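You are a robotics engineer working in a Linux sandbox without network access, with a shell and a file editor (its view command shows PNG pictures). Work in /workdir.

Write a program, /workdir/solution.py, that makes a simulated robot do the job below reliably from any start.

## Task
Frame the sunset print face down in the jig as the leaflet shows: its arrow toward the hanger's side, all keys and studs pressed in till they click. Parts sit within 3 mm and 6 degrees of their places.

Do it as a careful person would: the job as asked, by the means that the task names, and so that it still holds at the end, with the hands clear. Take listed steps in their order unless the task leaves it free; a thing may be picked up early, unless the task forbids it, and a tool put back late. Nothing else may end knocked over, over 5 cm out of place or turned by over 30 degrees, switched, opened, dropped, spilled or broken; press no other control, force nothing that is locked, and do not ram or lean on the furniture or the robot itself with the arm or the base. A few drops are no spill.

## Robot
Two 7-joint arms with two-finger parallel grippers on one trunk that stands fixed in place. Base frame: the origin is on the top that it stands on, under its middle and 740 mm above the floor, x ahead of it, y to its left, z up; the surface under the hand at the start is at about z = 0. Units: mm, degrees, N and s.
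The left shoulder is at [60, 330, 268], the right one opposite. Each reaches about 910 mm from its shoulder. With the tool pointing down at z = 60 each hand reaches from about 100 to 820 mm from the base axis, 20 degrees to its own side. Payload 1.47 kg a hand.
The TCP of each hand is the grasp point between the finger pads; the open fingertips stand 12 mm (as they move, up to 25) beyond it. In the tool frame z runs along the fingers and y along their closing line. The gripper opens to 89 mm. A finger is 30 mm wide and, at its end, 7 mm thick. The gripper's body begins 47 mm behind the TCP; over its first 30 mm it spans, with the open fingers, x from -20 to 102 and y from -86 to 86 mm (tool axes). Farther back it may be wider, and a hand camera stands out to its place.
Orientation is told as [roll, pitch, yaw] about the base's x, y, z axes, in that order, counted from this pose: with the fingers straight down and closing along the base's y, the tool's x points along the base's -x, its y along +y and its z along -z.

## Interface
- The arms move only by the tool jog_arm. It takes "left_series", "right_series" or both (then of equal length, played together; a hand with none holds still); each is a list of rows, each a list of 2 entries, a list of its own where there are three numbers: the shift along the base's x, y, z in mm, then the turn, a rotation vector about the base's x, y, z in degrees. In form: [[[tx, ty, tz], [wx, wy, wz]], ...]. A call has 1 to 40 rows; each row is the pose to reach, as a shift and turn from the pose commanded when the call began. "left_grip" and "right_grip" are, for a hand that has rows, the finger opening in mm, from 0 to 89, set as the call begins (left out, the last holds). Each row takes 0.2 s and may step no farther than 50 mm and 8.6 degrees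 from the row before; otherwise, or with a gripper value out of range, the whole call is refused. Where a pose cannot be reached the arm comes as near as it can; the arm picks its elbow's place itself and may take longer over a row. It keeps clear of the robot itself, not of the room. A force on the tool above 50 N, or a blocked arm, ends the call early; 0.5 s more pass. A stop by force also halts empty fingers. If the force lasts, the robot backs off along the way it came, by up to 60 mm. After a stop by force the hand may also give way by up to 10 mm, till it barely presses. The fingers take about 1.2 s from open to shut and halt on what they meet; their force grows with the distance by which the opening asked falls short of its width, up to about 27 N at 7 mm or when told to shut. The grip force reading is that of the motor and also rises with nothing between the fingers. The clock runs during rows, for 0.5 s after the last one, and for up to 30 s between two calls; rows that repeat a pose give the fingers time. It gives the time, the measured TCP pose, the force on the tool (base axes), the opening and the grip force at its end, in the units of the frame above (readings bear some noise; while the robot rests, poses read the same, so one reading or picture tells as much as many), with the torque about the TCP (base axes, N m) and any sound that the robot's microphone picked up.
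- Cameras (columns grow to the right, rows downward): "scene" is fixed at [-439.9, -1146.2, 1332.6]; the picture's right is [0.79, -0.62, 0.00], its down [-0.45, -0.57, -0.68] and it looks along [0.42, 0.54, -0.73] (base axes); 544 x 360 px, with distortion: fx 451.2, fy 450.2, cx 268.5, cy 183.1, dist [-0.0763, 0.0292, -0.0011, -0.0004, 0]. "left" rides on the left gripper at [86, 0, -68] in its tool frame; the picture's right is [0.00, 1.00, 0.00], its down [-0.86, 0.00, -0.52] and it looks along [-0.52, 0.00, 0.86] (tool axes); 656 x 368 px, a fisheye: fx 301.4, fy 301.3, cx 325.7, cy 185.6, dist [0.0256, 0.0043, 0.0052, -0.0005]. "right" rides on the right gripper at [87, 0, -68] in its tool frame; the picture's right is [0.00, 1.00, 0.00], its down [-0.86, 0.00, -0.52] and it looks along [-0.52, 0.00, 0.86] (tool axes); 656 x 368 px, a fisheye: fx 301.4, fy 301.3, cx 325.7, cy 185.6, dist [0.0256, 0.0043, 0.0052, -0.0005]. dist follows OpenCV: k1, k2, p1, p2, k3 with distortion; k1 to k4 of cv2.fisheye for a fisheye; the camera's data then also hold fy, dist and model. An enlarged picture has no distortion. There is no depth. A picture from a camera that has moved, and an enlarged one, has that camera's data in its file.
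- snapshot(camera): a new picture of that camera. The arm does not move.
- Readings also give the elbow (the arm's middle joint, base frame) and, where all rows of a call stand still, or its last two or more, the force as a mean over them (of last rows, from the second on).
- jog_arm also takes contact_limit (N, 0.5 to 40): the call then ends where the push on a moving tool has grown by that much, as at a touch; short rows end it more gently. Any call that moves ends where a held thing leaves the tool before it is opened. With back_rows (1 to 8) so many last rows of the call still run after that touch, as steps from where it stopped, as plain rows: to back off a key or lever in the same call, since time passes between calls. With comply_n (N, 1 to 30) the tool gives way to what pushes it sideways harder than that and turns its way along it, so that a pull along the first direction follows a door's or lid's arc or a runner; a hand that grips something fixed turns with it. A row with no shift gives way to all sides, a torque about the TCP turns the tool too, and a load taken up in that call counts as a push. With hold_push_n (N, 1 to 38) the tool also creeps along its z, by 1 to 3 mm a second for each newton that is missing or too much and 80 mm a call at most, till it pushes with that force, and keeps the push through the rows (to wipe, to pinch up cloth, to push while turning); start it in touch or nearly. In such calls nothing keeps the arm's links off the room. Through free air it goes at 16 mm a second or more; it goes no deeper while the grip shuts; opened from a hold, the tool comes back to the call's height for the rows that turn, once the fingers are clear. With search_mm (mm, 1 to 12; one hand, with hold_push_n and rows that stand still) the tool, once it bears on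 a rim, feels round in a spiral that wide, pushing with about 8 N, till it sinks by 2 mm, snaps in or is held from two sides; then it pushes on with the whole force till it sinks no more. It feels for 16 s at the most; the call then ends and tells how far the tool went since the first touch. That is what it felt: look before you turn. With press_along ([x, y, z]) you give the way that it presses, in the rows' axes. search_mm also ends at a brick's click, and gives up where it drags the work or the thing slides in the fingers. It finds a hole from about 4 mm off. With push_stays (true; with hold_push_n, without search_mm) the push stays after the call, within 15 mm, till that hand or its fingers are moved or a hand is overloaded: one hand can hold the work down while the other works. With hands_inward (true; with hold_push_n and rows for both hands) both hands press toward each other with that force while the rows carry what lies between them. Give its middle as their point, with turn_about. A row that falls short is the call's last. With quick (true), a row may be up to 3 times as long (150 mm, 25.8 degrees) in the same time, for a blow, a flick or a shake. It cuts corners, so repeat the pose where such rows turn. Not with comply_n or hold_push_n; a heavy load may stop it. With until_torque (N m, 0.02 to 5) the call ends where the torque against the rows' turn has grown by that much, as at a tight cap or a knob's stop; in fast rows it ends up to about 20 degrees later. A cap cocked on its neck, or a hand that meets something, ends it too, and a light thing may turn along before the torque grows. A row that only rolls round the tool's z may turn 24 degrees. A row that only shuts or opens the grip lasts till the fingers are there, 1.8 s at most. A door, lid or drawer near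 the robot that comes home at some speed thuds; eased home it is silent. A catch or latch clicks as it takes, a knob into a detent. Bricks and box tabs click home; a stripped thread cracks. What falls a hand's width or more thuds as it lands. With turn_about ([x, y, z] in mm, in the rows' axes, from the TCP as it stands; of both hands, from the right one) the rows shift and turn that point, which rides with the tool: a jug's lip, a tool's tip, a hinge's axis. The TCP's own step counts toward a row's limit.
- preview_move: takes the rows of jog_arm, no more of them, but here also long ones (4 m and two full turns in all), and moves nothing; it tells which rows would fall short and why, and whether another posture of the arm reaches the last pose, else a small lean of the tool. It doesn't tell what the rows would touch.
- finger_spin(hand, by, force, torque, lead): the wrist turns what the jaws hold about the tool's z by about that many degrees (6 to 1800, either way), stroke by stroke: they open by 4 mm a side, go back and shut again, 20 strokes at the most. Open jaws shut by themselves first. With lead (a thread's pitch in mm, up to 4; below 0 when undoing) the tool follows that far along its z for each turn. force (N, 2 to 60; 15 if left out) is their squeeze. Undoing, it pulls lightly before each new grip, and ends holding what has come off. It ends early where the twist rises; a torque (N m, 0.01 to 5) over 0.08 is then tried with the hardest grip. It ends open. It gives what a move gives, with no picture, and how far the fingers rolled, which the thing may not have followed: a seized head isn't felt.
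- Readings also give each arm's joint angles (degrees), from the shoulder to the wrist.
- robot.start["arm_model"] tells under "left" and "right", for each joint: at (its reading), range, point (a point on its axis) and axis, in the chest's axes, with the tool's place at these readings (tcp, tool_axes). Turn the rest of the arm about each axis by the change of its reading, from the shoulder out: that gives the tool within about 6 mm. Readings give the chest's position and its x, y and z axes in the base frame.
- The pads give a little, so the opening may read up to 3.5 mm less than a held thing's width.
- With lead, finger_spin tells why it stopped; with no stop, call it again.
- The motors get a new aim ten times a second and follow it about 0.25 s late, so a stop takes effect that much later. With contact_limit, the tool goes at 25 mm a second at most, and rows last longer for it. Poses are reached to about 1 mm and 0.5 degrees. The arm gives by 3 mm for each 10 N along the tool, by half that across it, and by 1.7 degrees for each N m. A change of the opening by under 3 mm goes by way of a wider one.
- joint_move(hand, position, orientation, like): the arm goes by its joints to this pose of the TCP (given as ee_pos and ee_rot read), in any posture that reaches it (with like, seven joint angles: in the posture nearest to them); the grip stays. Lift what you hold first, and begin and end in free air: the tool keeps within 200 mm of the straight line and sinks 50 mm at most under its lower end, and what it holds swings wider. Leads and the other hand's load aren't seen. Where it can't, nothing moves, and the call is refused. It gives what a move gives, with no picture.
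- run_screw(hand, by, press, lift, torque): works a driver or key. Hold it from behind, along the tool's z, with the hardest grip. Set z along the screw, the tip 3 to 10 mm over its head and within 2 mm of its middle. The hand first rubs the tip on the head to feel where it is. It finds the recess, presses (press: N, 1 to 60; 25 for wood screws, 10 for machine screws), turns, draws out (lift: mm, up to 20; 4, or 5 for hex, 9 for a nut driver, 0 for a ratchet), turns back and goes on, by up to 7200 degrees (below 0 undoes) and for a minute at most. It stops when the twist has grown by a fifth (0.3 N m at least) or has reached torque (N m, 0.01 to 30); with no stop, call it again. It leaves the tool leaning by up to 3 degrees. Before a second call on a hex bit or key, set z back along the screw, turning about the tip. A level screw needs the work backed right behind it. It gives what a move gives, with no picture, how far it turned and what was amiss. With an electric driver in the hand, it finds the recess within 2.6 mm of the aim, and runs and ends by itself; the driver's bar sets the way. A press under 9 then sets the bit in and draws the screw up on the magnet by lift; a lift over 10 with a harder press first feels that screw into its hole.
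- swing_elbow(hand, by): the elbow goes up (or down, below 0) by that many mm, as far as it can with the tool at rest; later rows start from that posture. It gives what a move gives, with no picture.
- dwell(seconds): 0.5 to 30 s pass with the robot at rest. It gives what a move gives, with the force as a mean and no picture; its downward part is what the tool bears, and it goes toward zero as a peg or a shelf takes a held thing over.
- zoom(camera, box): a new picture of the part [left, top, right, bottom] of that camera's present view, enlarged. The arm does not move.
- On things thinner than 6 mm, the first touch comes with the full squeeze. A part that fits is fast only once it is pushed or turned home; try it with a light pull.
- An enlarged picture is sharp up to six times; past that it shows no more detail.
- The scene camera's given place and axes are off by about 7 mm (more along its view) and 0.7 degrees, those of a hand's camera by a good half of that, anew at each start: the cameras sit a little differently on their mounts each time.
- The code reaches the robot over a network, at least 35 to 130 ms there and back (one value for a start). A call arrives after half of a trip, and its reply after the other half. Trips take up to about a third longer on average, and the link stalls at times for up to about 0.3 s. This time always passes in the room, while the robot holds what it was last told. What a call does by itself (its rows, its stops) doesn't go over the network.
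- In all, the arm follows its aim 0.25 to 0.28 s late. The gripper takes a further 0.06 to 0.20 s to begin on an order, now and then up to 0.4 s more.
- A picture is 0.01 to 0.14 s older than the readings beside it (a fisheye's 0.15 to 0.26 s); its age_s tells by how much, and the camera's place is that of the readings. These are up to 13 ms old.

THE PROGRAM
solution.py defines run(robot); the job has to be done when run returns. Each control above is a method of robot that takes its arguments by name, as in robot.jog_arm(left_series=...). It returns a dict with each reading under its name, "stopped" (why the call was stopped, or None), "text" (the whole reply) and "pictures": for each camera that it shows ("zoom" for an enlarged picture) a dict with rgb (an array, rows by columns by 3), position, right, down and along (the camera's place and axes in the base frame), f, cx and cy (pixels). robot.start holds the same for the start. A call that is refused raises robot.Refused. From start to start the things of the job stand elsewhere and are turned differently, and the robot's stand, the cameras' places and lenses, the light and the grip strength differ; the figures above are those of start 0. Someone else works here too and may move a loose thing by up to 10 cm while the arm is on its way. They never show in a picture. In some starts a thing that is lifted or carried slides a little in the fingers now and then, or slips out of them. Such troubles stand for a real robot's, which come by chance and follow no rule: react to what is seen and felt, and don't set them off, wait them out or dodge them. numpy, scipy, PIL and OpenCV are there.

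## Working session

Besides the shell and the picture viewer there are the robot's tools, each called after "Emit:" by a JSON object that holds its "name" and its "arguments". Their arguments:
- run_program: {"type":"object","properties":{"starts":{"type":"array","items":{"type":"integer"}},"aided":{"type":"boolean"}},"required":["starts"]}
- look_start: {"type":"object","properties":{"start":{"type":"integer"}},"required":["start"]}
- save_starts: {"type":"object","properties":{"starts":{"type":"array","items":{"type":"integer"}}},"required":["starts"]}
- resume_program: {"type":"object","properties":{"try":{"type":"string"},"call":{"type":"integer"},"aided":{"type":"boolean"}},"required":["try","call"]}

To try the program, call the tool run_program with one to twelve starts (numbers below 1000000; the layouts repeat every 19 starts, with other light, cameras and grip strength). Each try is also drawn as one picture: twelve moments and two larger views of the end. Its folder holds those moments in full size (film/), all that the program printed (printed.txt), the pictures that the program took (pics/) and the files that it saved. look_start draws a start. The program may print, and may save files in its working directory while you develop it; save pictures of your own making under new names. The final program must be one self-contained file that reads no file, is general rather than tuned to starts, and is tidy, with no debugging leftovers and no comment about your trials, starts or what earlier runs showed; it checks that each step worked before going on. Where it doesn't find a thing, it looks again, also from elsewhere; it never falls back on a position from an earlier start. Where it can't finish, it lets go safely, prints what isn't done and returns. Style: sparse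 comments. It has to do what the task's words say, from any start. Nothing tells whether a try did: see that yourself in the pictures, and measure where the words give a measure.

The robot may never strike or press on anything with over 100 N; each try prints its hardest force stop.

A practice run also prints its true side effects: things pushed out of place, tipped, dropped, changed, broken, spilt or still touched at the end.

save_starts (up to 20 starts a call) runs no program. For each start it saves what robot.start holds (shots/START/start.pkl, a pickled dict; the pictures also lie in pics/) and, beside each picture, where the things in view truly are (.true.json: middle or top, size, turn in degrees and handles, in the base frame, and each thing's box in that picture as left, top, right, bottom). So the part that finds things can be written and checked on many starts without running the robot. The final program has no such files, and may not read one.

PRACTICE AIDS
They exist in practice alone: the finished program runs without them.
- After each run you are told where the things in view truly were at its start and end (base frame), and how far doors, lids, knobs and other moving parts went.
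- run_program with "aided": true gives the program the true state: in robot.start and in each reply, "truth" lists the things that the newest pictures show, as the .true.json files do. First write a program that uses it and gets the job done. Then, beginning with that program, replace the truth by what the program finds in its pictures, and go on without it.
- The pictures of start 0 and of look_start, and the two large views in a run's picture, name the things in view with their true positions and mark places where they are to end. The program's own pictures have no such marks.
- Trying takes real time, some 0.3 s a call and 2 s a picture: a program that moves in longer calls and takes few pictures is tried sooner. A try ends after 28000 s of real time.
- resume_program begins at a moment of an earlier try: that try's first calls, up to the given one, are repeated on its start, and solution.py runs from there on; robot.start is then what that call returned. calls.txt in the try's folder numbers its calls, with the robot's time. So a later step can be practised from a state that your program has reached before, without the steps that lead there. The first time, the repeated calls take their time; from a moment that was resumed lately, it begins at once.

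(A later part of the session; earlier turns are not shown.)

```bash
cd /workdir && cat src/g_plan.py; cat dev/build.sh dev/log.py dev/trace.py dev/ed.py dev/sh.py dev/off.py
```

```text
# ---------------------------------------------------------------- planning grips and ways

# A way to take a part: frames whose y is the closing line, the width between the pads, points of the gripped face,
# the share of them that a pad should cover, places along the part, and shifts of the pad's lowest corner from there.
Jaws = namedtuple("Jaws", "frames width face cover places shifts cost")
# Where a part may be let go, from how far above at most, and the slot that this is for.
Goal = namedtuple("Goal", "T fall cost slot")
Plan = namedtuple("Plan", "cost hand grip width margin goal")


def grid(xs, zs):
    return np.array([(x, 0, z) for x in xs for z in zs], float)


def face(xs, z0, z1):
    return grid(xs, np.linspace(z0, z1, 15)[1::2])


def turned(*angles):
    return [pose(yaw=angle) for angle in angles]


ACROSS = turned(0, 180)
ANYWHERE, OVER_LIP = grid(np.arange(-15, 16, 1.5), np.arange(-24, 7, 1.2)), grid([0], range(-1, 6))
JAWS = {
    LONG_RAIL: [Jaws(ACROSS, 26, face(range(-75, 76, 2), -4, 9), 0.14, (0, 18, -18, 36, -36, 52, -52), OVER_LIP, 0)],
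    SHORT_RAIL: [Jaws(ACROSS, 26, face(range(-28, 29, 2), -4, 9), 0.37, (0, 9, -9, 22, -22), OVER_LIP, 0)],
    KEY: [Jaws(turned(90, 270), 22, face(range(-6, 7, 2), -6.4, 6.4), 0.5, (0,), ANYWHERE, 0),
          Jaws(ACROSS, 12.6, face((-11, 11), -6.4, 6.4), 0.5, (0,), ANYWHERE, 2.5),
          Jaws([pose(roll=90) @ T for T in ACROSS], 13, face(range(-10, 11, 2), -5, 5), 0.5, (0,), ANYWHERE, 0)],
    STUD: [Jaws(turned(*range(0, 360, 30)), 21.6, face((0,), -3.5, 3.5), 0.78, (0,), ANYWHERE, 0)],
    **{sheet: [Jaws(ACROSS, 56.4, face(range(-78, 79, 2), sheet.corners[:, 2].min(), 0), 0.19, (0, 20, -20, 40, -40, 55, -55),
                    grid([0], np.arange(-10, 0, 0.25)), 0)] for sheet in SHEETS},
}


def cloud(x0, x1, y0, y1, z0, z1, step):
    """Points on the front and the two x sides of a block in the tool's frame."""
    axes = [np.linspace(a, b, 2 + int((b - a) / step)) for a, b in ((x0, x1), (y0, y1), (z0, z1))]
    points = np.stack(np.meshgrid(*axes), -1).reshape(-1, 3)
    return points[np.isin(points[:, 0], (x0, x1)) | (points[:, 2] == z1)]


@functools.cache
def finger_cloud(width, margin):
    """The room that the fingers take as each closes by the margin on a width."""
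    inner, outer = width / 2, width / 2 + margin
    side = np.vstack([cloud(-15, 15, inner, outer + 7, -38, 0, 4.5), cloud(-9, 9, outer + 10, outer + 13, -38, -12, 5)])
    return np.vstack([side, side * (1, -1, 1)]) + (0, 0, finger_reach(width))


@functools.cache
def hand_cloud(width, margin):
    outer, tip = width / 2 + margin, finger_reach(width)
    return np.vstack([finger_cloud(width, margin), cloud(-16, 16, -outer - 22, outer + 22, tip - 55, tip - 38, 9),
                      cloud(-22, 22, -outer - 45, outer + 45, -77, tip - 55, 10), cloud(20, 106, -34, 34, -105, -50, 10),
                      cloud(-45, 45, -52, 52, -170, -75, 12), cloud(-50, 50, -50, 50, -290, -170, 25)])


def leaning(T):
    """What a tool's lean costs; toward its camera it can lean least."""
    away, sideways = np.degrees(np.arcsin(np.clip(T[2, :2], -1, 1)))
    if T[2, 2] > 0 or not -30 < away < 66 or abs(sideways) > 36:
        return np.inf
    return (tilt(T @ DOWN) / 15) ** 1.5


def grips(thing, relief):
    """For each attitude of the tool on a thing: the shifts from there at which the fingers have room."""
    for jaws in JAWS[thing.shape]:
        for frame, lean, place in itertools.product(jaws.frames, range(-180, 180, 9), jaws.places):
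            attitude = pose((place, 0, 15 * abs(np.sin(np.radians(lean)))), pitch=lean) @ DOWN
            grip = frame @ attitude @ pose((0, 0, -finger_reach(jaws.width)))
            tool = thing.T @ grip
            if leaning(tool) == np.inf or (thing.shape in SOLES and abs(lean) > 36):
                continue
            shifts = jaws.shifts @ attitude[:3, :3]
            on_pad = apply(inv(attitude), jaws.face) - shifts[:, None]
            inside = np.minimum(15 - abs(on_pad[..., 0]), -on_pad[..., 2])
            cover = np.clip(inside / 4 + 0.5, 0, 1).mean(1) / jaws.cover
            costs = jaws.cost + leaning(tool) + 10 * np.maximum(0, 1 - cover) + 0.07 * abs(on_pad[..., 0].mean(1))
            firm = cover > (0.35 if thing.shape in SOLES else 0.6)
            shifts, costs, margins = shifts[firm], costs[firm], np.array([8, 5, 2.5])
            lifts = np.array([relief.lift(apply(tool, finger_cloud(jaws.width, m) + shifts[:, None])) for m in margins])
            tight = np.where(lifts < 0.3, np.maximum(0, lifts + 1.5), np.inf) + [[0], [0.6], [2]]
            free = tight.min(0) < np.inf
            if free.any():
                yield grip, jaws.width, shifts[free], (costs + tight.min(0))[free], margins[tight.argmin(0)][free]


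def slot_goals(shape, slots, jig):
    """Sheets go in with one end first."""
    goals = []
    for slot in slots:
        if shape in SHEETS:
            poses = [pose(yaw=turn) @ pose((78 * end, 0, RAIL_TOP - 3), pitch=8 * end) @ pose((-78 * end, 0, np.ptp(shape.corners[:, 2])))
                     for turn in ((0, 180) if shape in (PANE, MOUNT) else (0,)) for end in (1, -1)]
        elif shape is KEY:
            poses = [slot @ pose(yaw=turn, roll=roll) for turn in (0, 180) for roll in (0, 180)]
        else:
            poses = [slot @ pose(yaw=turn) for turn in (range(0, 360, 90) if shape is STUD else (0,))]
        goals += [Goal(jig @ T, 1.2 if shape in SHEETS else 3 if shape in RAILS else 7.8, 0, slot) for T in poses]
    return goals


# Attitudes in which a part may be put down on the mat, each with a cost for what it leaves to be done.
PUT_DOWN = {
    KEY: [(pose(pitch=pitch, roll=roll + flip), cost) for flip in (0, 180)
          for pitch, roll, cost in ((0, 0, 0), (15, 0, 2), (-15, 0, 2), (0, 15, 2), (0, -15, 2), (0, 90, 20))],
    STUD: [(pose(pitch=pitch) @ pose(yaw=turn), cost) for turn in range(0, 360, 30) for pitch, cost in ((35, 1), (51, 0), (90, 20))],
}


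def mat_goals(shape, grip, spots, relief):
    goals = []
    for attitude, cost in PUT_DOWN.get(shape, [(pose(), 0)]):
        if abs((attitude @ grip)[2, 1]) < 0.15 and leaning(attitude @ grip) < np.inf:
            for (rank, spot), yaw in itertools.product(enumerate(spots), range(0, 360, 45)):
                T = pose(spot, yaw) @ resting_on(shape, attitude, MAT_TOP)
                if relief.lift(apply(T, SOLES[shape] * (1.05, 1.2, 1) if shape in SOLES else shape.corners)) < 1:
                    goals.append(Goal(T, 9, 9 + cost + rank, None))
    return goals


def release_height(goal, grip, width, relief, shifts=np.zeros((1, 3))):
    """How far above a goal the fingers have room to open."""
    return np.maximum(0.3, relief.lift(apply(goal.T @ grip, finger_cloud(width, 4.5) + shifts[:, None])) + 0.8)


def placing_costs(goal, grip, width, relief, shifts=np.zeros((1, 3))):
    cost = goal.cost + (1.0 if goal.slot is None else 1.5) * leaning(goal.T @ grip)
    if cost == np.inf:
        return np.full(len(shifts), cost)
    up = release_height(goal, grip, width, relief, shifts)
    return np.where(up < goal.fall, cost + 0.4 * up, np.inf)


def plans(thing, hands, relief, goals_for):
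    """Ways to take a thing and to bring it to a goal, the easiest first."""
    found = []
    for attitude, width, shifts, costs, margins in grips(thing, relief):
        able = [hand for hand in hands if hand.strain(thing.T @ attitude) < np.inf]
        for goal in goals_for(attitude) if able else ():
            total = costs + placing_costs(goal, attitude, width, relief, shifts)
            k = total.argmin()
            grip = attitude @ pose(shifts[k])
            tools = thing.T @ grip, raised(goal.T, goal.fall) @ grip
            if total[k] < np.inf and all(relief.lift(apply(T, hand_cloud(width, m))) < 0.4 for T, m in zip(tools, (margins[k], 4.5))):
                found += [Plan(total[k] + sum(map(hand.strain, tools)) + 1.5 * hands.index(hand), hand, grip, width, margins[k], goal)
                          for hand in able]
    return sorted((plan for plan in found if plan.cost < np.inf), key=lambda plan: plan.cost)


def route(hand, A, B, relief, points):
    """Stops from A to B on which the points, given in the tool's frame, pass over everything."""
    def pulled(T, by):
        inward = np.array([290 - T[0, 3], np.clip(T[1, 3], -200, 200) - T[1, 3], 0])
        return [shifted(T, unit(inward) * by)] if by else []

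    def level_for(T):
        placed = apply(T, points)
        return T[2, 3] + max(relief.lift(placed), 30 - placed[:, 2].min(), 270 - apply(T, WRIST)[2]) + 13

    options = []
    for first, last in sorted(itertools.product((0, 70, 140), repeat=2), key=sum):
        stops = [A, *pulled(A, first), *pulled(B, last), B]
        poses = [A] + [T for pair in zip(stops, stops[1:]) for T in hand.way(*pair, 15)]
        level = max(map(level_for, poses))
        cramped = sum(hand.strain(T) == np.inf for T in poses)
        options.append((level + 0.2 * (first + last) + 20 * cramped, level, stops))
        if not cramped and level < max(level_for(A), level_for(B)) + 25:
            break
    _, level, stops = min(options, key=lambda option: option[0])
    return [raised(T, max(0, level - T[2, 3])) for T in stops] + [B]


def squared(held, planned):
    """A measured pose in the hand, with the gripped faces flat on the pads as planned."""
    limits = np.array([9, 0.4, 9, 0, 20, 0])
    return nudged(planned, np.clip(between(planned, held), -limits, limits))


def laden(shape, held, width):
    body = SOLES[shape][::3] if shape in SOLES else shape.corners
    return np.vstack([hand_cloud(width, 0), apply(held, body)])


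#!/bin/bash
cd /workdir
if [ "$1" = final ]; then cat src/*.py > solution.py; else cat src/*.py dev/log.py dev/trace.py "$@" > solution.py; fi
python3 -c "import runpy; runpy.run_path('/workdir/solution.py')" && wc -l solution.py; rm -f log.txt
import pickle as _pk, time as _time
_LOG=open('log.txt','w'); _V=[]
np.set_printoptions(precision=2,suppress=True,linewidth=200)
def log(*a): print(*a,file=_LOG,flush=True)
class _Robot:
    def __init__(s,r): s.r=r; s.start=r.start; s.Refused=r.Refused; s.n=0; s.truth=r.start.get('truth'); s.t=0
    def __getattr__(s,name):
        def f(**k):
            r=getattr(s.r,name)(**k); s.n+=1
            if r.get('truth'): s.truth=r['truth']
            if name=='jog_arm':
                d='left' if 'left_series' in k else 'right'; s.t=r['t']
                o={a:b for a,b in k.items() if 'series' not in a}
                tail=' | '.join(l for l in r['text'].split('\n') if l and not l.startswith(('left_','right_','chest','t:','head','left joints','right joints')))
                log(f"   #{s.n} t{r['t']:.0f} {d[0]} n{len(k[d+'_series'])} d{np.round(k[d+'_series'][-1][0],1)} {o or ''} -> {r[d+'_ee_pos']} {r[d+'_ee_rot']} F{r[d+'_force']} M{r[d+'_moment']} o{r[d+'_opening']} g{r[d+'_grasp_force']} J{[round(a) for a in r[d+'_joint angles']]} {tail[:400].replace('the force on the tool changed by as much as was asked; the commanded pose now lies on the row'+chr(39)+'s line, as far along as the tool got','touch')}".replace(', ',','))
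            elif name=='preview_move': log(f"   #{s.n} preview {r['text'][:200]}")
            elif name in('joint_move','swing_elbow'): log(f"   #{s.n} t{r['t']:.0f} {name} {k} -> {r[k['hand']+'_ee_pos']} {r[k['hand']+'_ee_rot']} J{r[k['hand']+'_joint angles']} E{r[k['hand']+'_elbow']} {r['stopped']}")
            else: log(f"   #{s.n} {name} v{len(_V)} {r.get('right_ee_pos','')}")
            return r
        return f
_vi=View.__init__
def _vinit(s,picture,hand):
    _vi(s,picture,hand); p=dict(picture); p['rgb']=cv2.imencode('.png',p['rgb'],[cv2.IMWRITE_PNG_COMPRESSION,1])[1]; s.n=len(_V); _V.append(1)
    with open('views.pk','ab') as f: _pk.dump(dict(pic=p,side=hand.side,tool=hand.tool,opening=hand.opening,mount=hand.mount,grey=hand.grey),f)
View.__init__=_vinit
def P(T): return np.r_[T[:3,3],Rotation.from_matrix(T[:3,:3]).as_euler('xyz',degrees=True)[::-1]]

def _d(x):
    if isinstance(x,Thing): return f"<{x.shape.name} {P(x.T).round(1)} s{int(x.sure)} f{x.failures}>"
    if isinstance(x,Shape): return x.name
    if isinstance(x,Plan): return f"Plan(c{x.cost:.1f} {x.hand.side} w{x.width} m{x.margin} tip{apply(x.grip,(0,0,finger_reach(x.width))).round(1)} {_d(x.goal)} put{P(x.goal.T@x.grip@DOWN).round()})"
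    if isinstance(x,Goal): return f"Goal({P(x.T).round(1)} {'mat' if x.slot is None else 'slot'})"
    if isinstance(x,View): return f"v{x.n}"
    if isinstance(x,np.ndarray): return str(P(x).round(2)) if x.shape==(4,4) else str(x.round(1)) if x.size<7 else '.'
    if isinstance(x,(list,tuple)): return '['+' '.join(map(_d,x))+']' if len(x)<18 and not any(isinstance(y,tuple) for y in x) else '.'
    if isinstance(x,(float,np.floating)): return f"{x:.2f}"
    return str(x) if isinstance(x,(int,bool,str)) else ''
def _trace(owner,name,before=True,after=False,nargs=9):
    f=owner[name] if isinstance(owner,dict) else getattr(owner,name)
    def g(*a,**k):
        if before: log(' '.join((name.upper()+' '+' '.join(map(_d,a[:nargs]))).split()))
        try: r=f(*a,**k)
        except Exception as e:
            if not getattr(e,'logged',0): log('!!',name,type(e).__name__,e); e.logged=1
            raise
        if after: log(' '.join((f" ={name} "+('' if before else ' '.join(map(_d,a[:nargs])))+' -> '+_d(r)).split()))
        return r
    if isinstance(owner,dict): owner[name]=g
    else: setattr(owner,name,g)
for _n in 'survey look_round inspect pick put_down insert secure recover lower_load'.split(): _trace(Job,_n,nargs=2)
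_trace(Job,'step',False); _trace(Job,'calibrate',False)
_trace(Job,'choose_plan',False,True,0); _trace(Job,'in_fingers',False,True,2); _trace(Bench,'review',False,True,2)
_trace(globals(),'recheck',False,True,2); _trace(globals(),'calibrate',False,True,0)
_fit=fit
def fit(shape,guess,*a,**k):
    r=_fit(shape,guess,*a,**k)
    if shape in(JIG,FRAME) and 'others' in k: log('=fit',shape.name,_d(a[0]),between(guess,r[0]).round(2),_d(r[1]))
    return r
_run=run
def run(robot):
    r=_Robot(robot); t=_time.process_time(); _run(r); log('END',r.t,'cpu',round(_time.process_time()-t))

_step=Job.step
def _cap(s,shape):
    if s.robot.t>2200 or s.robot.n>1500: raise Lost('dev cap')
    return _step(s,shape)
Job.step=_cap
def sub(f,a,b):
    f='/workdir/src/'+f; s=open(f).read(); assert s.count(a)==1,(f,a,s.count(a)); open(f,'w').write(s.replace(a,b))
def cut(f,a,b,new):
    f='/workdir/src/'+f; s=open(f).read(); i=s.index(a); j=s.index(b,i); open(f,'w').write(s[:i]+new+s[j:])
import sys,re
# compact log view: run, from-pattern index, to
run,a,b=sys.argv[1],int(sys.argv[2]),int(sys.argv[3])
on=False; skip=0
for l in open(f'/workdir/runs/{run}/log.txt'):
    m=re.match(r'   #(\d+)',l)
    if m:
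        n=int(m[1]); on=a<=n<=b
    if not on: continue
    l=l.rstrip()
    if m and (' n1 d' in l and '{' not in l): skip+=1; last=l; continue
    if skip: print(f'  ({skip} settle) ->',re.sub(r' M\[.*','',last.split('->')[1])); skip=0
    if 'every row' in l or (m and ' zoom ' in l): continue
    l=re.sub(r' [MJ]\[[^]]*\]','',l); l=re.sub(r' g[\d.]+','',l); l=re.sub(r'stopped in row \d+ \(\w+ hand\): ','',l)
    l=l.replace("'contact_limit': ",'L').replace('hand out of reach,approached as far as the arm can','OOR')
    print(' '.join(l.split())[:int(sys.argv[4]) if len(sys.argv)>4 else 210])
import sys,glob,pickle,types,os
os.chdir('/workdir')
for _f in sorted(glob.glob('src/*.py')): exec(compile(open(_f).read(),_f,'exec'))
np.set_printoptions(precision=2,suppress=True,linewidth=170)
def load(s):
    d=pickle.load(open(sorted(glob.glob(f'runs/00[67]_start{s}/views.pkl'))[-1],'rb'))
    H={k:types.SimpleNamespace(mount=d['mount'][k],side=k) for k in('left','right')}
    V=[]
    for v in d['V']:
        p=dict(v['pic']); p['rgb']=cv2.imdecode(p['rgb'],1); h=H[v['side']]; h.tool=v['tool']; h.opening=v['opening']
        w=View(p,h); w.tag=v['tag']; w.raw=p['rgb']; V.append(w)
    return H,V,d['truth']
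def calib(H,V,tr,verbose=False):
    t=[t for t in tr if t['name']=='framing jig'][0]; out={}
    for k,h in H.items():
        m0=h.mount; h.mount,J,q=calibrate(h,pose((*t['centre'][:2],21),t['yaw']),[v for v in V if v.hand is h and v.tag in('jig','survey') and v.shows(apply(pose((*t['centre'][:2],22),t['yaw']),prism(rectangle(-110,110,-60,60),7))).sum()>=2])
        out[k]=J
        if verbose: print(k[0],between(np.eye(4),inv(m0)@h.mount),between(pose((*t['centre'][:2],21),t['yaw']),J),round(q,2))
    return out
def draw(v,things,im=None,others=(),col=(0,255,0)):
    im=np.uint8(v.rgb).copy() if im is None else im
    for shape,T in things:
        p,_=shape.outline(apply(inv(T),v.camera[:3,3])); p=apply(T,p)
        if len(p):
            for u in v.pixels(p[v.shows(p,others)]): cv2.circle(im,tuple(int(c) for c in np.round(u*16)),16,col,-1,cv2.LINE_AA,4)
    return im
def mont(ims,cols,sc=1,out='/tmp/a.png'):
    ims=[cv2.resize(i,None,fx=sc,fy=sc,interpolation=cv2.INTER_AREA) for i in ims]
    h=max(i.shape[0] for i in ims); w=max(i.shape[1] for i in ims)
    W=np.zeros((h*((len(ims)+cols-1)//cols),w*cols,3),np.uint8)
    for k,i in enumerate(ims): W[h*(k//cols):h*(k//cols)+i.shape[0],w*(k%cols):w*(k%cols)+i.shape[1]]=i if i.ndim==3 else i[...,None]
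    cv2.imwrite(out,W[...,::-1])
def ortho(v,T,x0,x1,y0,y1,z,res):
    X,Y=np.meshgrid(np.arange(x0,x1,1/res),np.arange(y1,y0,-1/res))
    return np.uint8(sample(v.rgb,v.pixels(apply(T,np.dstack([X,Y,X*0+z])))))
def yawof(T): return heading(T[:3,0])
STARTS=[0,2,3,4,5,6,8,9,11,12,17]
def full(s):
    H,V,tr=load(s); f=f'/tmp/cal{s}.pk'
    if not os.path.exists(f): J=calib(H,V,tr); pickle.dump((J,{k:h.mount for k,h in H.items()}),open(f,'wb'))
    J,m=pickle.load(open(f,'rb'))
    for k in H: H[k].mount=m[k]
    sv=[v for v in V if v.tag=='survey']
    for h in H.values(): learn_grey(h,[v for v in sv if v.hand is h])
    return H,V,tr,J,sv
def views(run):
    d=sorted(glob.glob(f'runs/{run}*'))[-1] if not os.path.isdir(f'runs/{run}') else f'runs/{run}'
    V=[]; f=open(d+'/views.pk','rb')
    while True:
        try: v=pickle.load(f)
        except EOFError: break
        V.append(v)
    class L:
        def __len__(s): return len(V)
        def __getitem__(s,i):
            v=V[i]; p=dict(v['pic']); p['rgb']=cv2.imdecode(p['rgb'],1)
            w=View(p,types.SimpleNamespace(mount=v['mount'],side=v['side'],tool=v['tool'],opening=v['opening'],grey=v['grey'])); w.raw=p['rgb']; w.pic=p; return w
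    return L()
def P(T): return np.r_[T[:3,3],Rotation.from_matrix(T[:3,:3]).as_euler('xyz',degrees=True)[::-1]]
def fake(side):
    h=Hand.__new__(Hand); h.side=side; h.sign=1 if side=='left' else -1; h.shoulder=np.array([60.,330*h.sign,0]); h.aim=pose((400,0,100),180)@DOWN; h.wrist=0; return h
def bench_of(run):
    SH={s.name:s for s in SLOTS}; f=f'/tmp/bench_{run}.pk'
    if not os.path.exists(f):
        V=views(run); sv=[V[i] for i in range(8)]; fin={}
        for i in range(len(V)):
            h=V[i].hand if i in range(12,24) or i>len(V)-2 or i%5==0 else None
            if h and (i>15): fin[h.side]=h
        for v in sv:
            g=fin.get(v.hand.side) or next(V[i].hand for i in range(8,16) if V[i].hand.side==v.hand.side); v.hand.mount=g.mount; v.hand.grey=g.grey
        b=Bench(sv); b.review(sv); pickle.dump((b.mat,b.jig,[(t.shape.name,t.T,t.sure) for t in b.loose]),open(f,'wb'))
    M,J,L=pickle.load(open(f,'rb'))
    b=Bench.__new__(Bench); b.mat=M; b.jig=J; b.fitted=[]; b.loose=[Thing(SH[n],T,u) for n,T,u in L]; return b
```

```bash
cd /workdir && cat src/h_job.py
```

```text
# ---------------------------------------------------------------- the job

def sits_in(thing, slot):
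    """Whether a part is so nearly in its slot that a fingertip can do the rest."""
    T = inv(slot) @ thing.T
    aside, above, turn = norm(T[:2, 3]), T[2, 3], abs(heading(T[:3, 0]))
    if thing.shape in RAILS:
        return aside < 2.5 and abs(above) < 5 and turn < 2
    if thing.shape in (KEY, PANE, MOUNT):
        turn = min(turn, 180 - turn)
    if thing.shape in SHEETS:
        return aside < 6 and above < 16 and turn < 4
    return aside < 3 and above < 9 and abs(T[2, 2]) > 0.9 and (turn < 12 or thing.shape is STUD)


def hover_height(shape):
    return 26 if shape in RAILS else 16 if shape in SHEETS else 22


class Job:
    def __init__(self, robot):
        self.robot = robot
        self.hand, self.idle = Hand(robot, "left"), Hand(robot, "right")
        self.bench = self.jammed = None
        self.load = self.held = self.width = self.first_sight = None
        self.surveys = self.dead_ends = 0
        self.failed = []

    # ------------------------------------------------------------ getting about

    def room_taken(self, opening=0):
        if self.load:
            return laden(self.load.shape, self.held, self.width)
        return hand_cloud(20, 5 * np.ceil(max(opening, self.hand.opening, 20) / 10) - 10)

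    def route_to(self, T, opening=0):
        return route(self.hand, self.hand.aim, T, Relief(self.bench.things() if self.bench else []), self.room_taken(opening))

    def travel(self, T, **options):
        """A hand that leans far comes down only once its elbow is up."""
        stops, step = self.route_to(T, options.get("grip", 0)), 30 if self.load else 42
        if tilt(T @ DOWN) > 31:
            self.hand.go(*stops[:-1], step=step, rest=0)
            self.hand.lift_elbow()
            stops = [T]
        self.hand.go(*stops, step=step, **options)

    def unwind(self, beyond):
        if self.hand.askew > beyond:
            self.hand.unwind(self.route_to(pose((340, 330 * self.hand.sign, 370), 180) @ DOWN))

    def park(self):
        self.unwind(45)
        self.travel(pose((230, 580 * self.hand.sign, 280), 180 + 30 * self.hand.sign) @ DOWN, rest=0)

    def use(self, hand):
        if hand is not self.hand:
            self.park()
            self.hand, self.idle = hand, self.hand

    # ------------------------------------------------------------ looking

    def overview(self):
        """Pictures of the whole table from both hands, from other places each time."""
        if self.surveys == 6:
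            raise Lost("it was not found on the table")
        dx, dy, turn = ((0, 0, 0), (-25, 60, 12), (20, -60, -12))[self.surveys % 3]
        self.surveys += 1
        views = []
        for hand in (self.hand, self.idle):
            self.use(hand)
            for x, z, pitch in ((430, 360, 7), (290, 340, 0)):
                self.travel(pose((x + dx, (200 + dy) * hand.sign, z), 180 + turn * hand.sign, pitch) @ DOWN, grip=89)
                views += [hand.zoom(box) for box in ((110, 0, 346, 236), (306, 0, 542, 236))]
            if not self.bench:
                learn_grey(hand, views[-4:])
        return views

    def calibrate(self):
        hand, jig, views = self.hand, self.bench.jig, []
        corner = min(apply(jig, prism(rectangle(-92, 92, -45, 45), 45)), key=lambda p: norm(p - hand.shoulder - (200, 0, 0)))
        stands = [pose(jig[:3, 3] + (-40, y * hand.sign, 210), 180) for y in (150, -150)]
        stands += [pose(corner, heading(corner - hand.shoulder) + 180 + twist) for twist in (-88, 88)]
        for T in stands:
            out = (T[:3, 3] - hand.shoulder) * (1, 1, 0)
            self.travel(shifted(T, unit(out) * min(0, 610 - norm(out))) @ DOWN)
            views.append(hand.look(JIG.box(jig, 8)))
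        mount, jig, share = calibrate(hand, jig, views)
        if share < 0.6:
            raise Trouble("the jig does not look the same from all sides")
        hand.mount, self.bench.jig = mount, jig

    def prepare(self):
        for hand in (self.hand, self.idle):
            hand.go(pose((420, 330 * hand.sign, 340), 180) @ DOWN, rest=0)
        self.use(self.idle)
        while True:
            try:
                views = self.overview()
                self.bench = Bench(views)
                for hand in (self.hand, self.idle):
                    self.use(hand)
                    self.calibrate()
                self.bench.mat = find_mat(views)
                return self.bench.review(views)
            except Trouble:
                self.hand.rise(40)

    def survey(self):
        views = self.overview()
        self.bench.find_jig(views)
        self.bench.loose = []
        self.bench.review(views)

    def watch(self, points, distance):
        """Two views of the points from different sides."""
        middle, views, relief = points.mean(0), [], Relief(self.bench.things())

        def stands(hand):
            found = [hand.viewpoint(middle, distance, twist * np.sign(hand.wrist + 0.01), pitch)
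                     for pitch in (0, -18, 18, -30) for twist in (55, -55, 25, -25, 95, -95, 0, 140, -140)]
            return sorted((T for T in found if hand.strain(T) < 3), key=lambda T: hand.strain(T) > 1.2)

        if not self.load and 2.5 * len(stands(self.hand)) < len(stands(self.idle)):
            self.use(self.idle)
        hand = self.hand
        for T in stands(hand):
            eye = apply(T, hand.mount[:3, 3])
            if (len(views) < 2 and all(unit(eye - middle) @ unit(view.camera[:3, 3] - middle) < 0.95 for view in views)
                    and not any(shape.hides(apply(inv(at), [middle]), apply(inv(at), eye), 0) for shape, at in self.bench.tall())
                    and relief.lift(apply(T, self.room_taken(89))) < -10 and hand.reaches(self.route_to(T, 89))):
                self.travel(T, grip=0 if self.load else 89)
                views.append(hand.look(points))
                views[-1].blockers += [(self.load.shape, hand.tool @ self.held)] if self.load else []
        if not views:
            raise Trouble("there is no place to look from")
        return views

    def look_round(self, point):
        bench = self.bench
        views = self.watch(point * (1, 1, 0) + block(-135, 135, -135, 135, 10, 20), 290)
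        seen = [view for view in views if view.shows(apply(bench.jig, PATCHES[JIG][0][1])).mean() > 0.2]
        if seen:
            jig, share = fit(JIG, bench.jig, seen, reach=6, others=bench.parts())
            if share < 0.35:
                bench.find_jig(self.watch(JIG.box(bench.jig, 100), 340))
            elif norm(between(bench.jig, jig)) > 1.5:
                bench.jig = jig
        bench.review(views, self.load and self.load.shape)

    def inspect(self, thing):
        """Finds out from close by how a thing lies."""
        thing.failures += 1
        views = self.watch(thing.shape.box(thing.T, 22), 170 + thing.shape.radius * 0.8)
        self.bench.loose.remove(thing)
        found = [other for other in self.bench.review(views) if norm(other.place - thing.place) < 25]
        for other in found:
            other.sure = True
        if not found:
            raise Trouble(f"the {thing.shape.name} is not where it was")

    # ------------------------------------------------------------ taking

    def goals_for(self, thing, slots, relief, spot_count):
        in_jig, spots = slot_goals(thing.shape, slots, self.bench.jig), self.bench.free_spots(thing)[:spot_count]
        return lambda grip: in_jig + mat_goals(thing.shape, grip, spots, relief)

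    def approach(self, tool):
        """Poses over a grip: to look from, and to come down from between the fingers."""
        out = unit((0, 0, 1) - tool[:3, 1] * tool[2, 1])
        return shifted(tool, out * 20 + (0, 0, 25)), shifted(tool, out * 20)

    def choose_plan(self, thing, slots):
        """The easiest plan that the arm can follow."""
        relief, everything, refused = Relief(self.bench.things(thing)), Relief(self.bench.things()), self.failed[:]

        def like_refused(plan, refusals):
            return any(plan.hand is hand and norm(between(T, end @ plan.grip) / (2, 2, 2, 1, 1, 3)) < 8
                       for hand, T in refusals for end in (thing.T, plan.goal.T))

        def cost(plan):
            return plan.cost + 0.8 * sum(hand is plan.hand for hand, _ in refused) + 2 * bool(refused and plan.hand is not self.hand)

        for spot_count, limit in ((0, 10), (1, np.inf), (3, np.inf)):
            found = plans(thing, [self.hand, self.idle], relief, self.goals_for(thing, slots, relief, spot_count))
            found = [plan for plan in found if plan.cost < limit]
            for _ in range(14):
                found = list(itertools.dropwhile(lambda plan: like_refused(plan, refused), sorted(found, key=cost)))
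                if not found:
                    break
                plan = found[0]
                hand, take, put = plan.hand, thing.T @ plan.grip, plan.goal.T @ plan.grip
                self.use(hand)
                if norm((apply(take, WRIST) - hand.shoulder)[:2]) < 212:
                    self.unwind(20)
                hand.grip(plan.width + 2 * plan.margin)
                there = route(hand, hand.aim, self.approach(take)[0], everything, self.room_taken()) + [take]
                on = route(hand, take, raised(put, 22), relief, laden(thing.shape, inv(plan.grip), plan.width))
                if not hand.reaches(there):
                    refused.append((hand, take))
                elif not hand.reaches(there + on):
                    refused.append((hand, put))
                else:
                    return plan
        return None

    def in_fingers(self, view, guesses, enough):
        """Fits the load, which can only slide and turn between the pads."""
        tool = self.hand.tool
        T, share = seek(self.load.shape, [tool @ guess for guess in guesses], [view], enough,
                        slack=(5, 1, 5, 0.5, 8, 0.5), reach=2, axes=tool[:3, :3])
        return inv(tool) @ T, share

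    def pick(self, thing, slots):
        thing.failures += 1
        if thing.shape is STUD and abs(thing.T[2, 2]) < 0.99:
            thing.T = thing.T @ pose(yaw=heading(thing.T[2]))
        plan = self.choose_plan(thing, slots)
        if not plan:
            self.dead_ends += 1
            if self.dead_ends > 7:
                raise Lost(f"no way was found to take the {thing.shape.name}")
            thing.sure, self.failed = False, []
            return self.unwind(10)
        self.failed.append((plan.hand, thing.T @ plan.grip))
        hand, shape, others = plan.hand, thing.shape, self.bench.opaque(thing)
        self.travel(self.approach(thing.T @ plan.grip)[0])
        score, T = recheck(thing, [hand.look(shape.box(thing.T, 10))], others)
        if score < 0.4:
            thing.sure = False
            raise Trouble(f"the {shape.name} is not as it was")
        thing.T, take = T, T @ plan.grip

        hand.play(hand.line(self.approach(take)[1], 10))
        if not hand.feel(take, 4) and norm(between(hand.tool, take)[:3]) > 2.5:
            thing.sure = False
            raise Trouble(f"the fingers did not get down to the {shape.name}")
        hand.settle(take, 0.5)
        hand.grip(0)
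        hand.play([hand.aim] * 2)
        if abs(hand.opening - plan.width) > 3.5:
            thing.sure = False
            hand.grip(plan.width + 2 * plan.margin)
            raise Trouble(f"the fingers did not close on the {shape.name}")

        view = hand.look(shape.box(T, 10))
        score, T = recheck(thing, [view], others)
        self.bench.loose.remove(thing)
        self.load, self.width, self.jammed, self.failed = Thing(shape, T), plan.width, None, []
        self.held = squared(inv(hand.tool) @ (T if score > 0.4 else thing.T), inv(plan.grip))
        self.first_sight = self.held, *self.in_fingers(view, [self.held], 0)
        hand.rise(20)

    # ------------------------------------------------------------ placing

    def check_load(self, view):
        """Follows the load if it has slid since it was taken."""
        held, seen, share = self.first_sight
        turn = 4 if self.load.shape in SOLES else 14
        steps = [(0, 0, 0), (0, 3, 0), (0, 0, 1), (0, 0, -1), (4, 0, 0), (-4, 0, 0), (0, 6, 0), (0, 3, 2), (0, 3, -2)]
        now, now_share = self.in_fingers(view, [nudged(seen, np.array([x, 0, z, 0, a * turn, 0])) for x, z, a in steps], 0.8 * share)
        if now_share < 0.45 * share:
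            raise Trouble(f"the {self.load.shape.name} has moved in the fingers")
        slide = between(seen, now)
        slide[:3] *= norm(slide[:3]) > 0.8
        slide[3:] *= norm(slide[3:]) > turn / 5
        self.held = nudged(held, slide)

    def let_go(self, T, sure):
        self.hand.grip(self.width + 9)
        self.bench.loose.append(Thing(self.load.shape, T, sure))
        self.load = None
        self.hand.play([self.hand.aim] * (1 if sure else 5))
        self.hand.rise(25)

    def deliver(self, stage):
        hand, shape, relief = self.hand, self.load.shape, Relief(self.bench.things())
        slots = self.bench.open_slots(shape) if shape is stage and self.load.failures < 2 else []
        self.load.failures += 1
        grip = inv(self.held)
        options = []
        for goal in self.goals_for(self.load, slots, relief, 3)(grip):
            tool = raised(goal.T, goal.fall) @ grip
            cost = placing_costs(goal._replace(fall=goal.fall + 1), grip, self.width, relief)[0] + hand.strain(tool)
            if cost < np.inf and relief.lift(apply(tool, hand_cloud(self.width, 4.5))) < 1.5:
                rank = next((k // 2 for k, slot in enumerate(slots) if slot is goal.slot), 8)
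                options.append((cost + abs(hand.twist(tool) - hand.wrist) / 200 + 2.5 * rank, goal))
        for _, goal in sorted(options, key=lambda option: option[0])[:30]:
            up = release_height(goal, grip, self.width, relief)[0]
            hover = raised(goal.T @ grip, hover_height(shape))
            if hand.reaches(self.route_to(hover) + [raised(goal.T @ grip, up)]):
                self.travel(hover)
                return self.put_down(goal, relief) if goal.slot is None else self.insert(goal)
        self.lower_load()

    def lower_load(self):
        """Puts the load down right where it is."""
        lowest = apply(self.hand.aim, self.room_taken())[:, 2].min()
        self.hand.feel(raised(self.hand.aim, -lowest), 4, 5)
        self.let_go(self.hand.tool @ self.held, False)

    def put_down(self, goal, relief):
        grip = inv(self.held)
        self.hand.feel(raised(goal.T @ grip, release_height(goal, grip, self.width, relief)[0]), 3, 2)
        self.let_go(goal.T, False)

    def insert(self, goal):
        hand, shape, bench = self.hand, self.load.shape, self.bench
        view = hand.look(shape.box(raised(goal.T, hover_height(shape) / 2), 32))
        self.check_load(view)
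        view.blockers.append((shape, hand.tool @ self.held))
        model, own = (JIG, (JIG,)) if shape in RAILS else (FRAME, RAILS)
        jig, share = fit(model, bench.jig, [view], (*LYING[:5], 1), others=[o for o in bench.opaque() if o[0] not in own])
        if share < 0.3:
            raise Trouble("the jig is not where it was")
        up = release_height(goal, inv(self.held), self.width, Relief(bench.things()))[0]
        entry = jig @ inv(bench.jig) @ goal.T
        if model is JIG or norm(between(goal.T, entry)) > 2:
            bench.jig = jig
        try:
            ways = {LONG_RAIL: self.lay_long_rail, SHORT_RAIL: self.lay_short_rail, KEY: self.plug_in, STUD: self.plug_in}
            ways.get(shape, self.lay_sheet)(entry, up)
        except Slip:
            pass
        self.let_go(jig @ goal.slot, True)

    def lay_long_rail(self, entry, up):
        """Lowers one end, slides it to its stop, lowers the other end and slides the rail outward."""
        hand, (x, y) = self.hand, entry[:3, :2].T
        level, tipped = (entry @ pose((102, 2, up - 7), pitch=pitch) @ pose((-105, 0, 9)) @ inv(self.held) for pitch in (0, 3))
        hand.play(hand.line(raised(tipped, 14), 3) + [raised(tipped, 14)])
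        if not hand.feel(tipped, 3, 2):
            raise Trouble("the long rail does not go in")
        hand.feel(shifted(hand.aim, 5.5 * x), 2.5, 0.7)
        hand.feel(raised(nudged(hand.aim, between(tipped, level)), -2), 8, 1.5)
        hand.feel(shifted(hand.aim, -3.5 * y), 3, 0.7)

    def lay_short_rail(self, entry, up):
        """Pushes the mitres together above the stops, eases off and goes down."""
        hand, y, tool = self.hand, entry[:3, 1], entry @ inv(self.held)
        hand.play([shifted(raised(tool, hover_height(SHORT_RAIL)), -3 * y)] * 2)
        hand.feel(shifted(raised(tool, 9), -3 * y), 3)
        for ease in (0.8, 0.3, 1.4, 0):
            hand.settle(shifted(raised(tool, 9), -2 * y), 0.6)
            hand.feel(shifted(hand.aim, 5 * y), 6, 0.7)
            hand.settle(shifted(raised(tool, 9), y * (y @ between(tool, hand.tool)[:3] - ease)), 0.35)
            hand.feel(raised(hand.aim, up - 9), 5, 1)
            if hand.tool[2, 3] < tool[2, 3] + up + 2.5:
                return hand.feel(shifted(raised(tool, up), -0.5 * y), 3, 0.7)
        raise Trouble("the short rail does not go in")

    def lay_sheet(self, entry, up):
        """Dips the low end into the frame and slides it to the rail."""
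        hand, tool = self.hand, entry @ inv(self.held)
        x, y = entry[:3, :2].T * (1, 1, 0) * -np.sign(entry[2, 0])
        hand.play([shifted(raised(tool, hover_height(PANE)), -2 * x)] * 2)
        hand.feel(shifted(raised(tool, 5), -2 * x), 3)
        for aside in (0, 0.8, -0.8, 1.6, -1.6):
            hand.settle(shifted(raised(tool, 5), aside * y - 2 * x), 0.35)
            hand.feel(raised(hand.aim, up - 5), 2, 1)
            if hand.tool[2, 3] < tool[2, 3] + up + 1.5:
                return hand.feel(shifted(hand.aim, 3 * x), 3, 1)
        raise Trouble(f"the {self.load.shape.name} does not go in")

    def plug_in(self, entry, up):
        """Starts a key or stud in its hole."""
        hand, tool = self.hand, entry @ inv(self.held)
        for search in (2.5, 4):
            hand.settle(raised(tool, 13), 0.35)
            hand.clicked = False
            hand.feel(raised(tool, up), 5, 1)
            if hand.tool[2, 3] > tool[2, 3] + 9:
                hand.play([hand.aim] * 4, hold_push_n=8, search_mm=search)
            if hand.tool[2, 3] < tool[2, 3] + 9:
                return
            hand.rise(12)
        raise Trouble(f"the {self.load.shape.name} does not go in")

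    def point_at(self, place, every, relief, opening=0):
        """Brings the fingertips over a place, turned by a multiple of every; gives the pose at which they reach it."""
        hand = self.hand
        top = min((place @ pose((0, 0, finger_reach(opening)), turn) @ DOWN for turn in range(0, 360, every)),
                  key=lambda T: abs(hand.twist(T) - hand.wrist) / 30 + hand.strain(T)
                  + 100 * (relief.lift(apply(T, hand_cloud(opening, 0))) > 1))
        self.travel(raised(top, 16), grip=opening)
        hand.settle(raised(top, 16), 0.8)
        return top

    def shove_in(self, relief):
        """Slides the fingertips over the rails to the opening, to push in a sheet that rests on them."""
        for x, y, turn in [(0, 78.5, 90), (0, 78.5, 270)] + [(x, 28.5, turn) for turn in (0, 180) for x in (55, -55)]:
            place = self.bench.jig @ pose(yaw=turn) @ pose((x, y + 7 + 9, RAIL_TOP))
            self.hand.feel(raised(self.point_at(place, 180, relief), -3), 2, 1.5)
            self.hand.feel(shifted(self.hand.aim, -9 * place[:3, 1]), 6, 1.5)
            self.hand.rise(20)

    def secure(self, thing, slot):
        """Feels whether a part lies all the way down, and presses keys and studs till they click."""
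        hand, shape, bench = self.hand, thing.shape, self.bench
        self.jammed, place = slot, bench.jig @ slot
        relief = Relief(bench.things(thing))

        def press(force, depth):
            hand.feel(raised(top, -depth), force, 1)
            return hand.tool[2, 3] - top[2, 3]

        for attempt in range(3 if shape in SHEETS else 1):
            if attempt:
                self.shove_in(relief)
            top = self.point_at(raised(place, shape.corners[:, 2].max()), 180 if shape in SOLES else 30, relief, 36 * (shape is MOUNT))
            proud = press(2, 4)
            for force in (5, 10, 20) if shape in (KEY, STUD) else ():
                if -1.3 < proud < 9 and (proud > 1.3 or not hand.clicked):
                    proud = press(force, 16)
            hand.rise(45)
            if proud < 1.3:
                break
        if abs(proud) > 1.3:
            thing.sure = False
            raise Trouble(f"the {shape.name} is not seated")
        if shape in RAILS:
            score, thing.T = recheck(Thing(shape, place), [hand.look(shape.box(place, 15))], bench.opaque(thing))
            if score < 0.35 or not sits_in(thing, place):
                thing.sure = False
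                raise Trouble(f"the {shape.name} is out of place")
        bench.loose.remove(thing)
        bench.fitted.append((shape, slot))

    # ------------------------------------------------------------ the order of work

    def step(self, shape):
        bench, slots = self.bench, self.bench.open_slots(shape)
        self.unwind(105 if self.load else 65)
        if self.load:
            return self.deliver(shape)
        for thing, slot in itertools.product(bench.lying(shape), slots):
            if slot is not self.jammed and sits_in(thing, bench.jig @ slot):
                return self.secure(thing, slot)
        if not bench.lying(shape):
            return self.survey()

        def on_jig(thing):
            return (abs(apply(inv(bench.jig), thing.place)[:2]) < (125, 75)).all()

        thing = min(bench.lying(shape) + [other for other in bench.loose if on_jig(other)],
                    key=lambda t: (t.failures, not on_jig(t), not t.sure, norm(t.place - bench.jig[:3, 3])))
        near = [other for other in bench.loose if other.failures < thing.failures - 1
                and thing.shape.gap(apply(inv(thing.T) @ other.T, other.shape.corners)).min() < 25]
        thing = near[0] if near else thing
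        if not thing.sure:
            return self.inspect(thing)
        self.jammed = None
        self.pick(thing, slots[:2] if thing.shape is shape else [])

    def recover(self):
        hand = self.hand
        point = apply(hand.tool, (0, 0, 25))
        try:
            hand.rise(35)
            if self.load and hand.opening < self.width - 4:
                self.load = None
            self.look_round(point)
        except Slip:
            self.load = None
        except Trouble:
            hand.rise(35)

    def assemble(self):
        self.prepare()
        for shape in SLOTS:
            for _ in range(25 + 10 * len(SLOTS[shape])):
                try:
                    self.step(shape)
                except (Trouble, self.robot.Refused) as trouble:
                    print(f"Looking again: {trouble}.")
                    self.recover()
                if not self.bench.open_slots(shape):
                    break
            else:
                raise Lost("it would not go into its place")

    def withdraw(self):
        for action in (lambda: self.load and self.lower_load(), lambda: self.hand.rise(30), self.park):
            try:
                action()
            except (Trouble, self.robot.Refused) as trouble:
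                print(f"While withdrawing: {trouble}.")


def run(robot):
    job = Job(robot)
    try:
        job.assemble()
        print("The print is framed.")
    except (Lost, Trouble, robot.Refused) as reason:
        left = [shape.name for shape in SLOTS for _ in (job.bench.open_slots(shape) if job.bench else SLOTS[shape])]
        print(f"Not done: {', '.join(left)}. Stopped at the first of these, as {reason}.")
    job.withdraw()
```

```bash
cd /workdir && cat /tmp/t5.py; ls runs | tail -30; ls runs/017_start113 runs/017_start113/film; grep -n "!!" runs/017_start113/log.txt | head -20
```

```text
exec(open('dev/off.py').read())
import time
b=bench_of('017_start113'); V=views('017_start113')
b.mat=pose((347,65,0)); b.jig=pose((411.7,65.3,21),-90)
b.loose=[t for t in b.loose if t.shape in (MOUNT,PRINT,BACKING,STUD)]; b.fitted=[(s,T) for s in (*RAILS,KEY) for T in SLOTS[s]]
t=time.time(); vs=[V[i].ignoring(b.opaque()) for i in (57,58,60,61)]; print(time.time()-t)
T,sh=seek(PANE,[pose((360,179,39),-89,p,r) for p in (0,-8,8) for r in (0,15,-15,25,-25)],vs+[V[59].ignoring(b.opaque())],0.9,slack=FREE,reach=6,others=b.opaque()); print(P(T),sh)
print('rest',P(Relief(b.things()).rest(PANE,T)))
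print([round(fit(PANE,T,[v],others=b.opaque(),reach=1)[1],2) for v in vs])
def lines(view):
    level = np.log(view.rgb.mean(2) + 8)
    return np.uint8(255*np.clip((norm(np.gradient(level), axis=0) - 0.008) / 0.015, 0, 1) * view.heeded)
mont([lines(v) for v in vs]+[draw(v,[(PANE,T)]) for v in vs[:2]],3,0.6)
009_start7
010_start16
010_start7
011_start16
012_start26
012_start35
012_start54
012_start7
013_start54
013_start73
013_start92
014_start54
015_start10
015_start15
015_start16
015_start3
016_start0
016_start3
017_start100
017_start101
017_start102
017_start103
017_start104
017_start106
017_start107
017_start113
017_start95
017_start96
017_start97
017_start99
runs/017_start113:
calls.txt
film
film.png
log.txt
pics
printed.txt
solution.py
views.pk

runs/017_start113/film:
00_0s.png
01_39s.png
02_98s.png
03_167s.png
04_237s.png
05_328s.png
06_454s.png
07_636s.png
08_835s.png
09_1033s.png
10_1213s.png
11_1350s.png
294:!! pick Trouble the key is not as it was
509:!! step Slip a part slipped out of the fingers
531:!! pick Trouble the pane is not as it was
555:!! inspect Trouble the pane is not where it was
578:!! inspect Trouble the pane is not where it was
608:!! pick Trouble the fingers did not close on the pane
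631:!! inspect Trouble the pane is not where it was
654:!! inspect Trouble the pane is not where it was
685:!! pick Trouble the fingers did not close on the pane
710:!! inspect Trouble the pane is not where it was
735:!! inspect Trouble the pane is not where it was
773:!! inspect Trouble the pane is not where it was
796:!! pick Trouble the pane is not as it was
821:!! inspect Trouble the pane is not where it was
845:!! inspect Trouble the pane is not where it was
868:!! pick Trouble the pane is not as it was
893:!! inspect Trouble the pane is not where it was
921:!! inspect Trouble the pane is not where it was
944:!! pick Trouble the pane is not as it was
969:!! inspect Trouble the pane is not where it was
```

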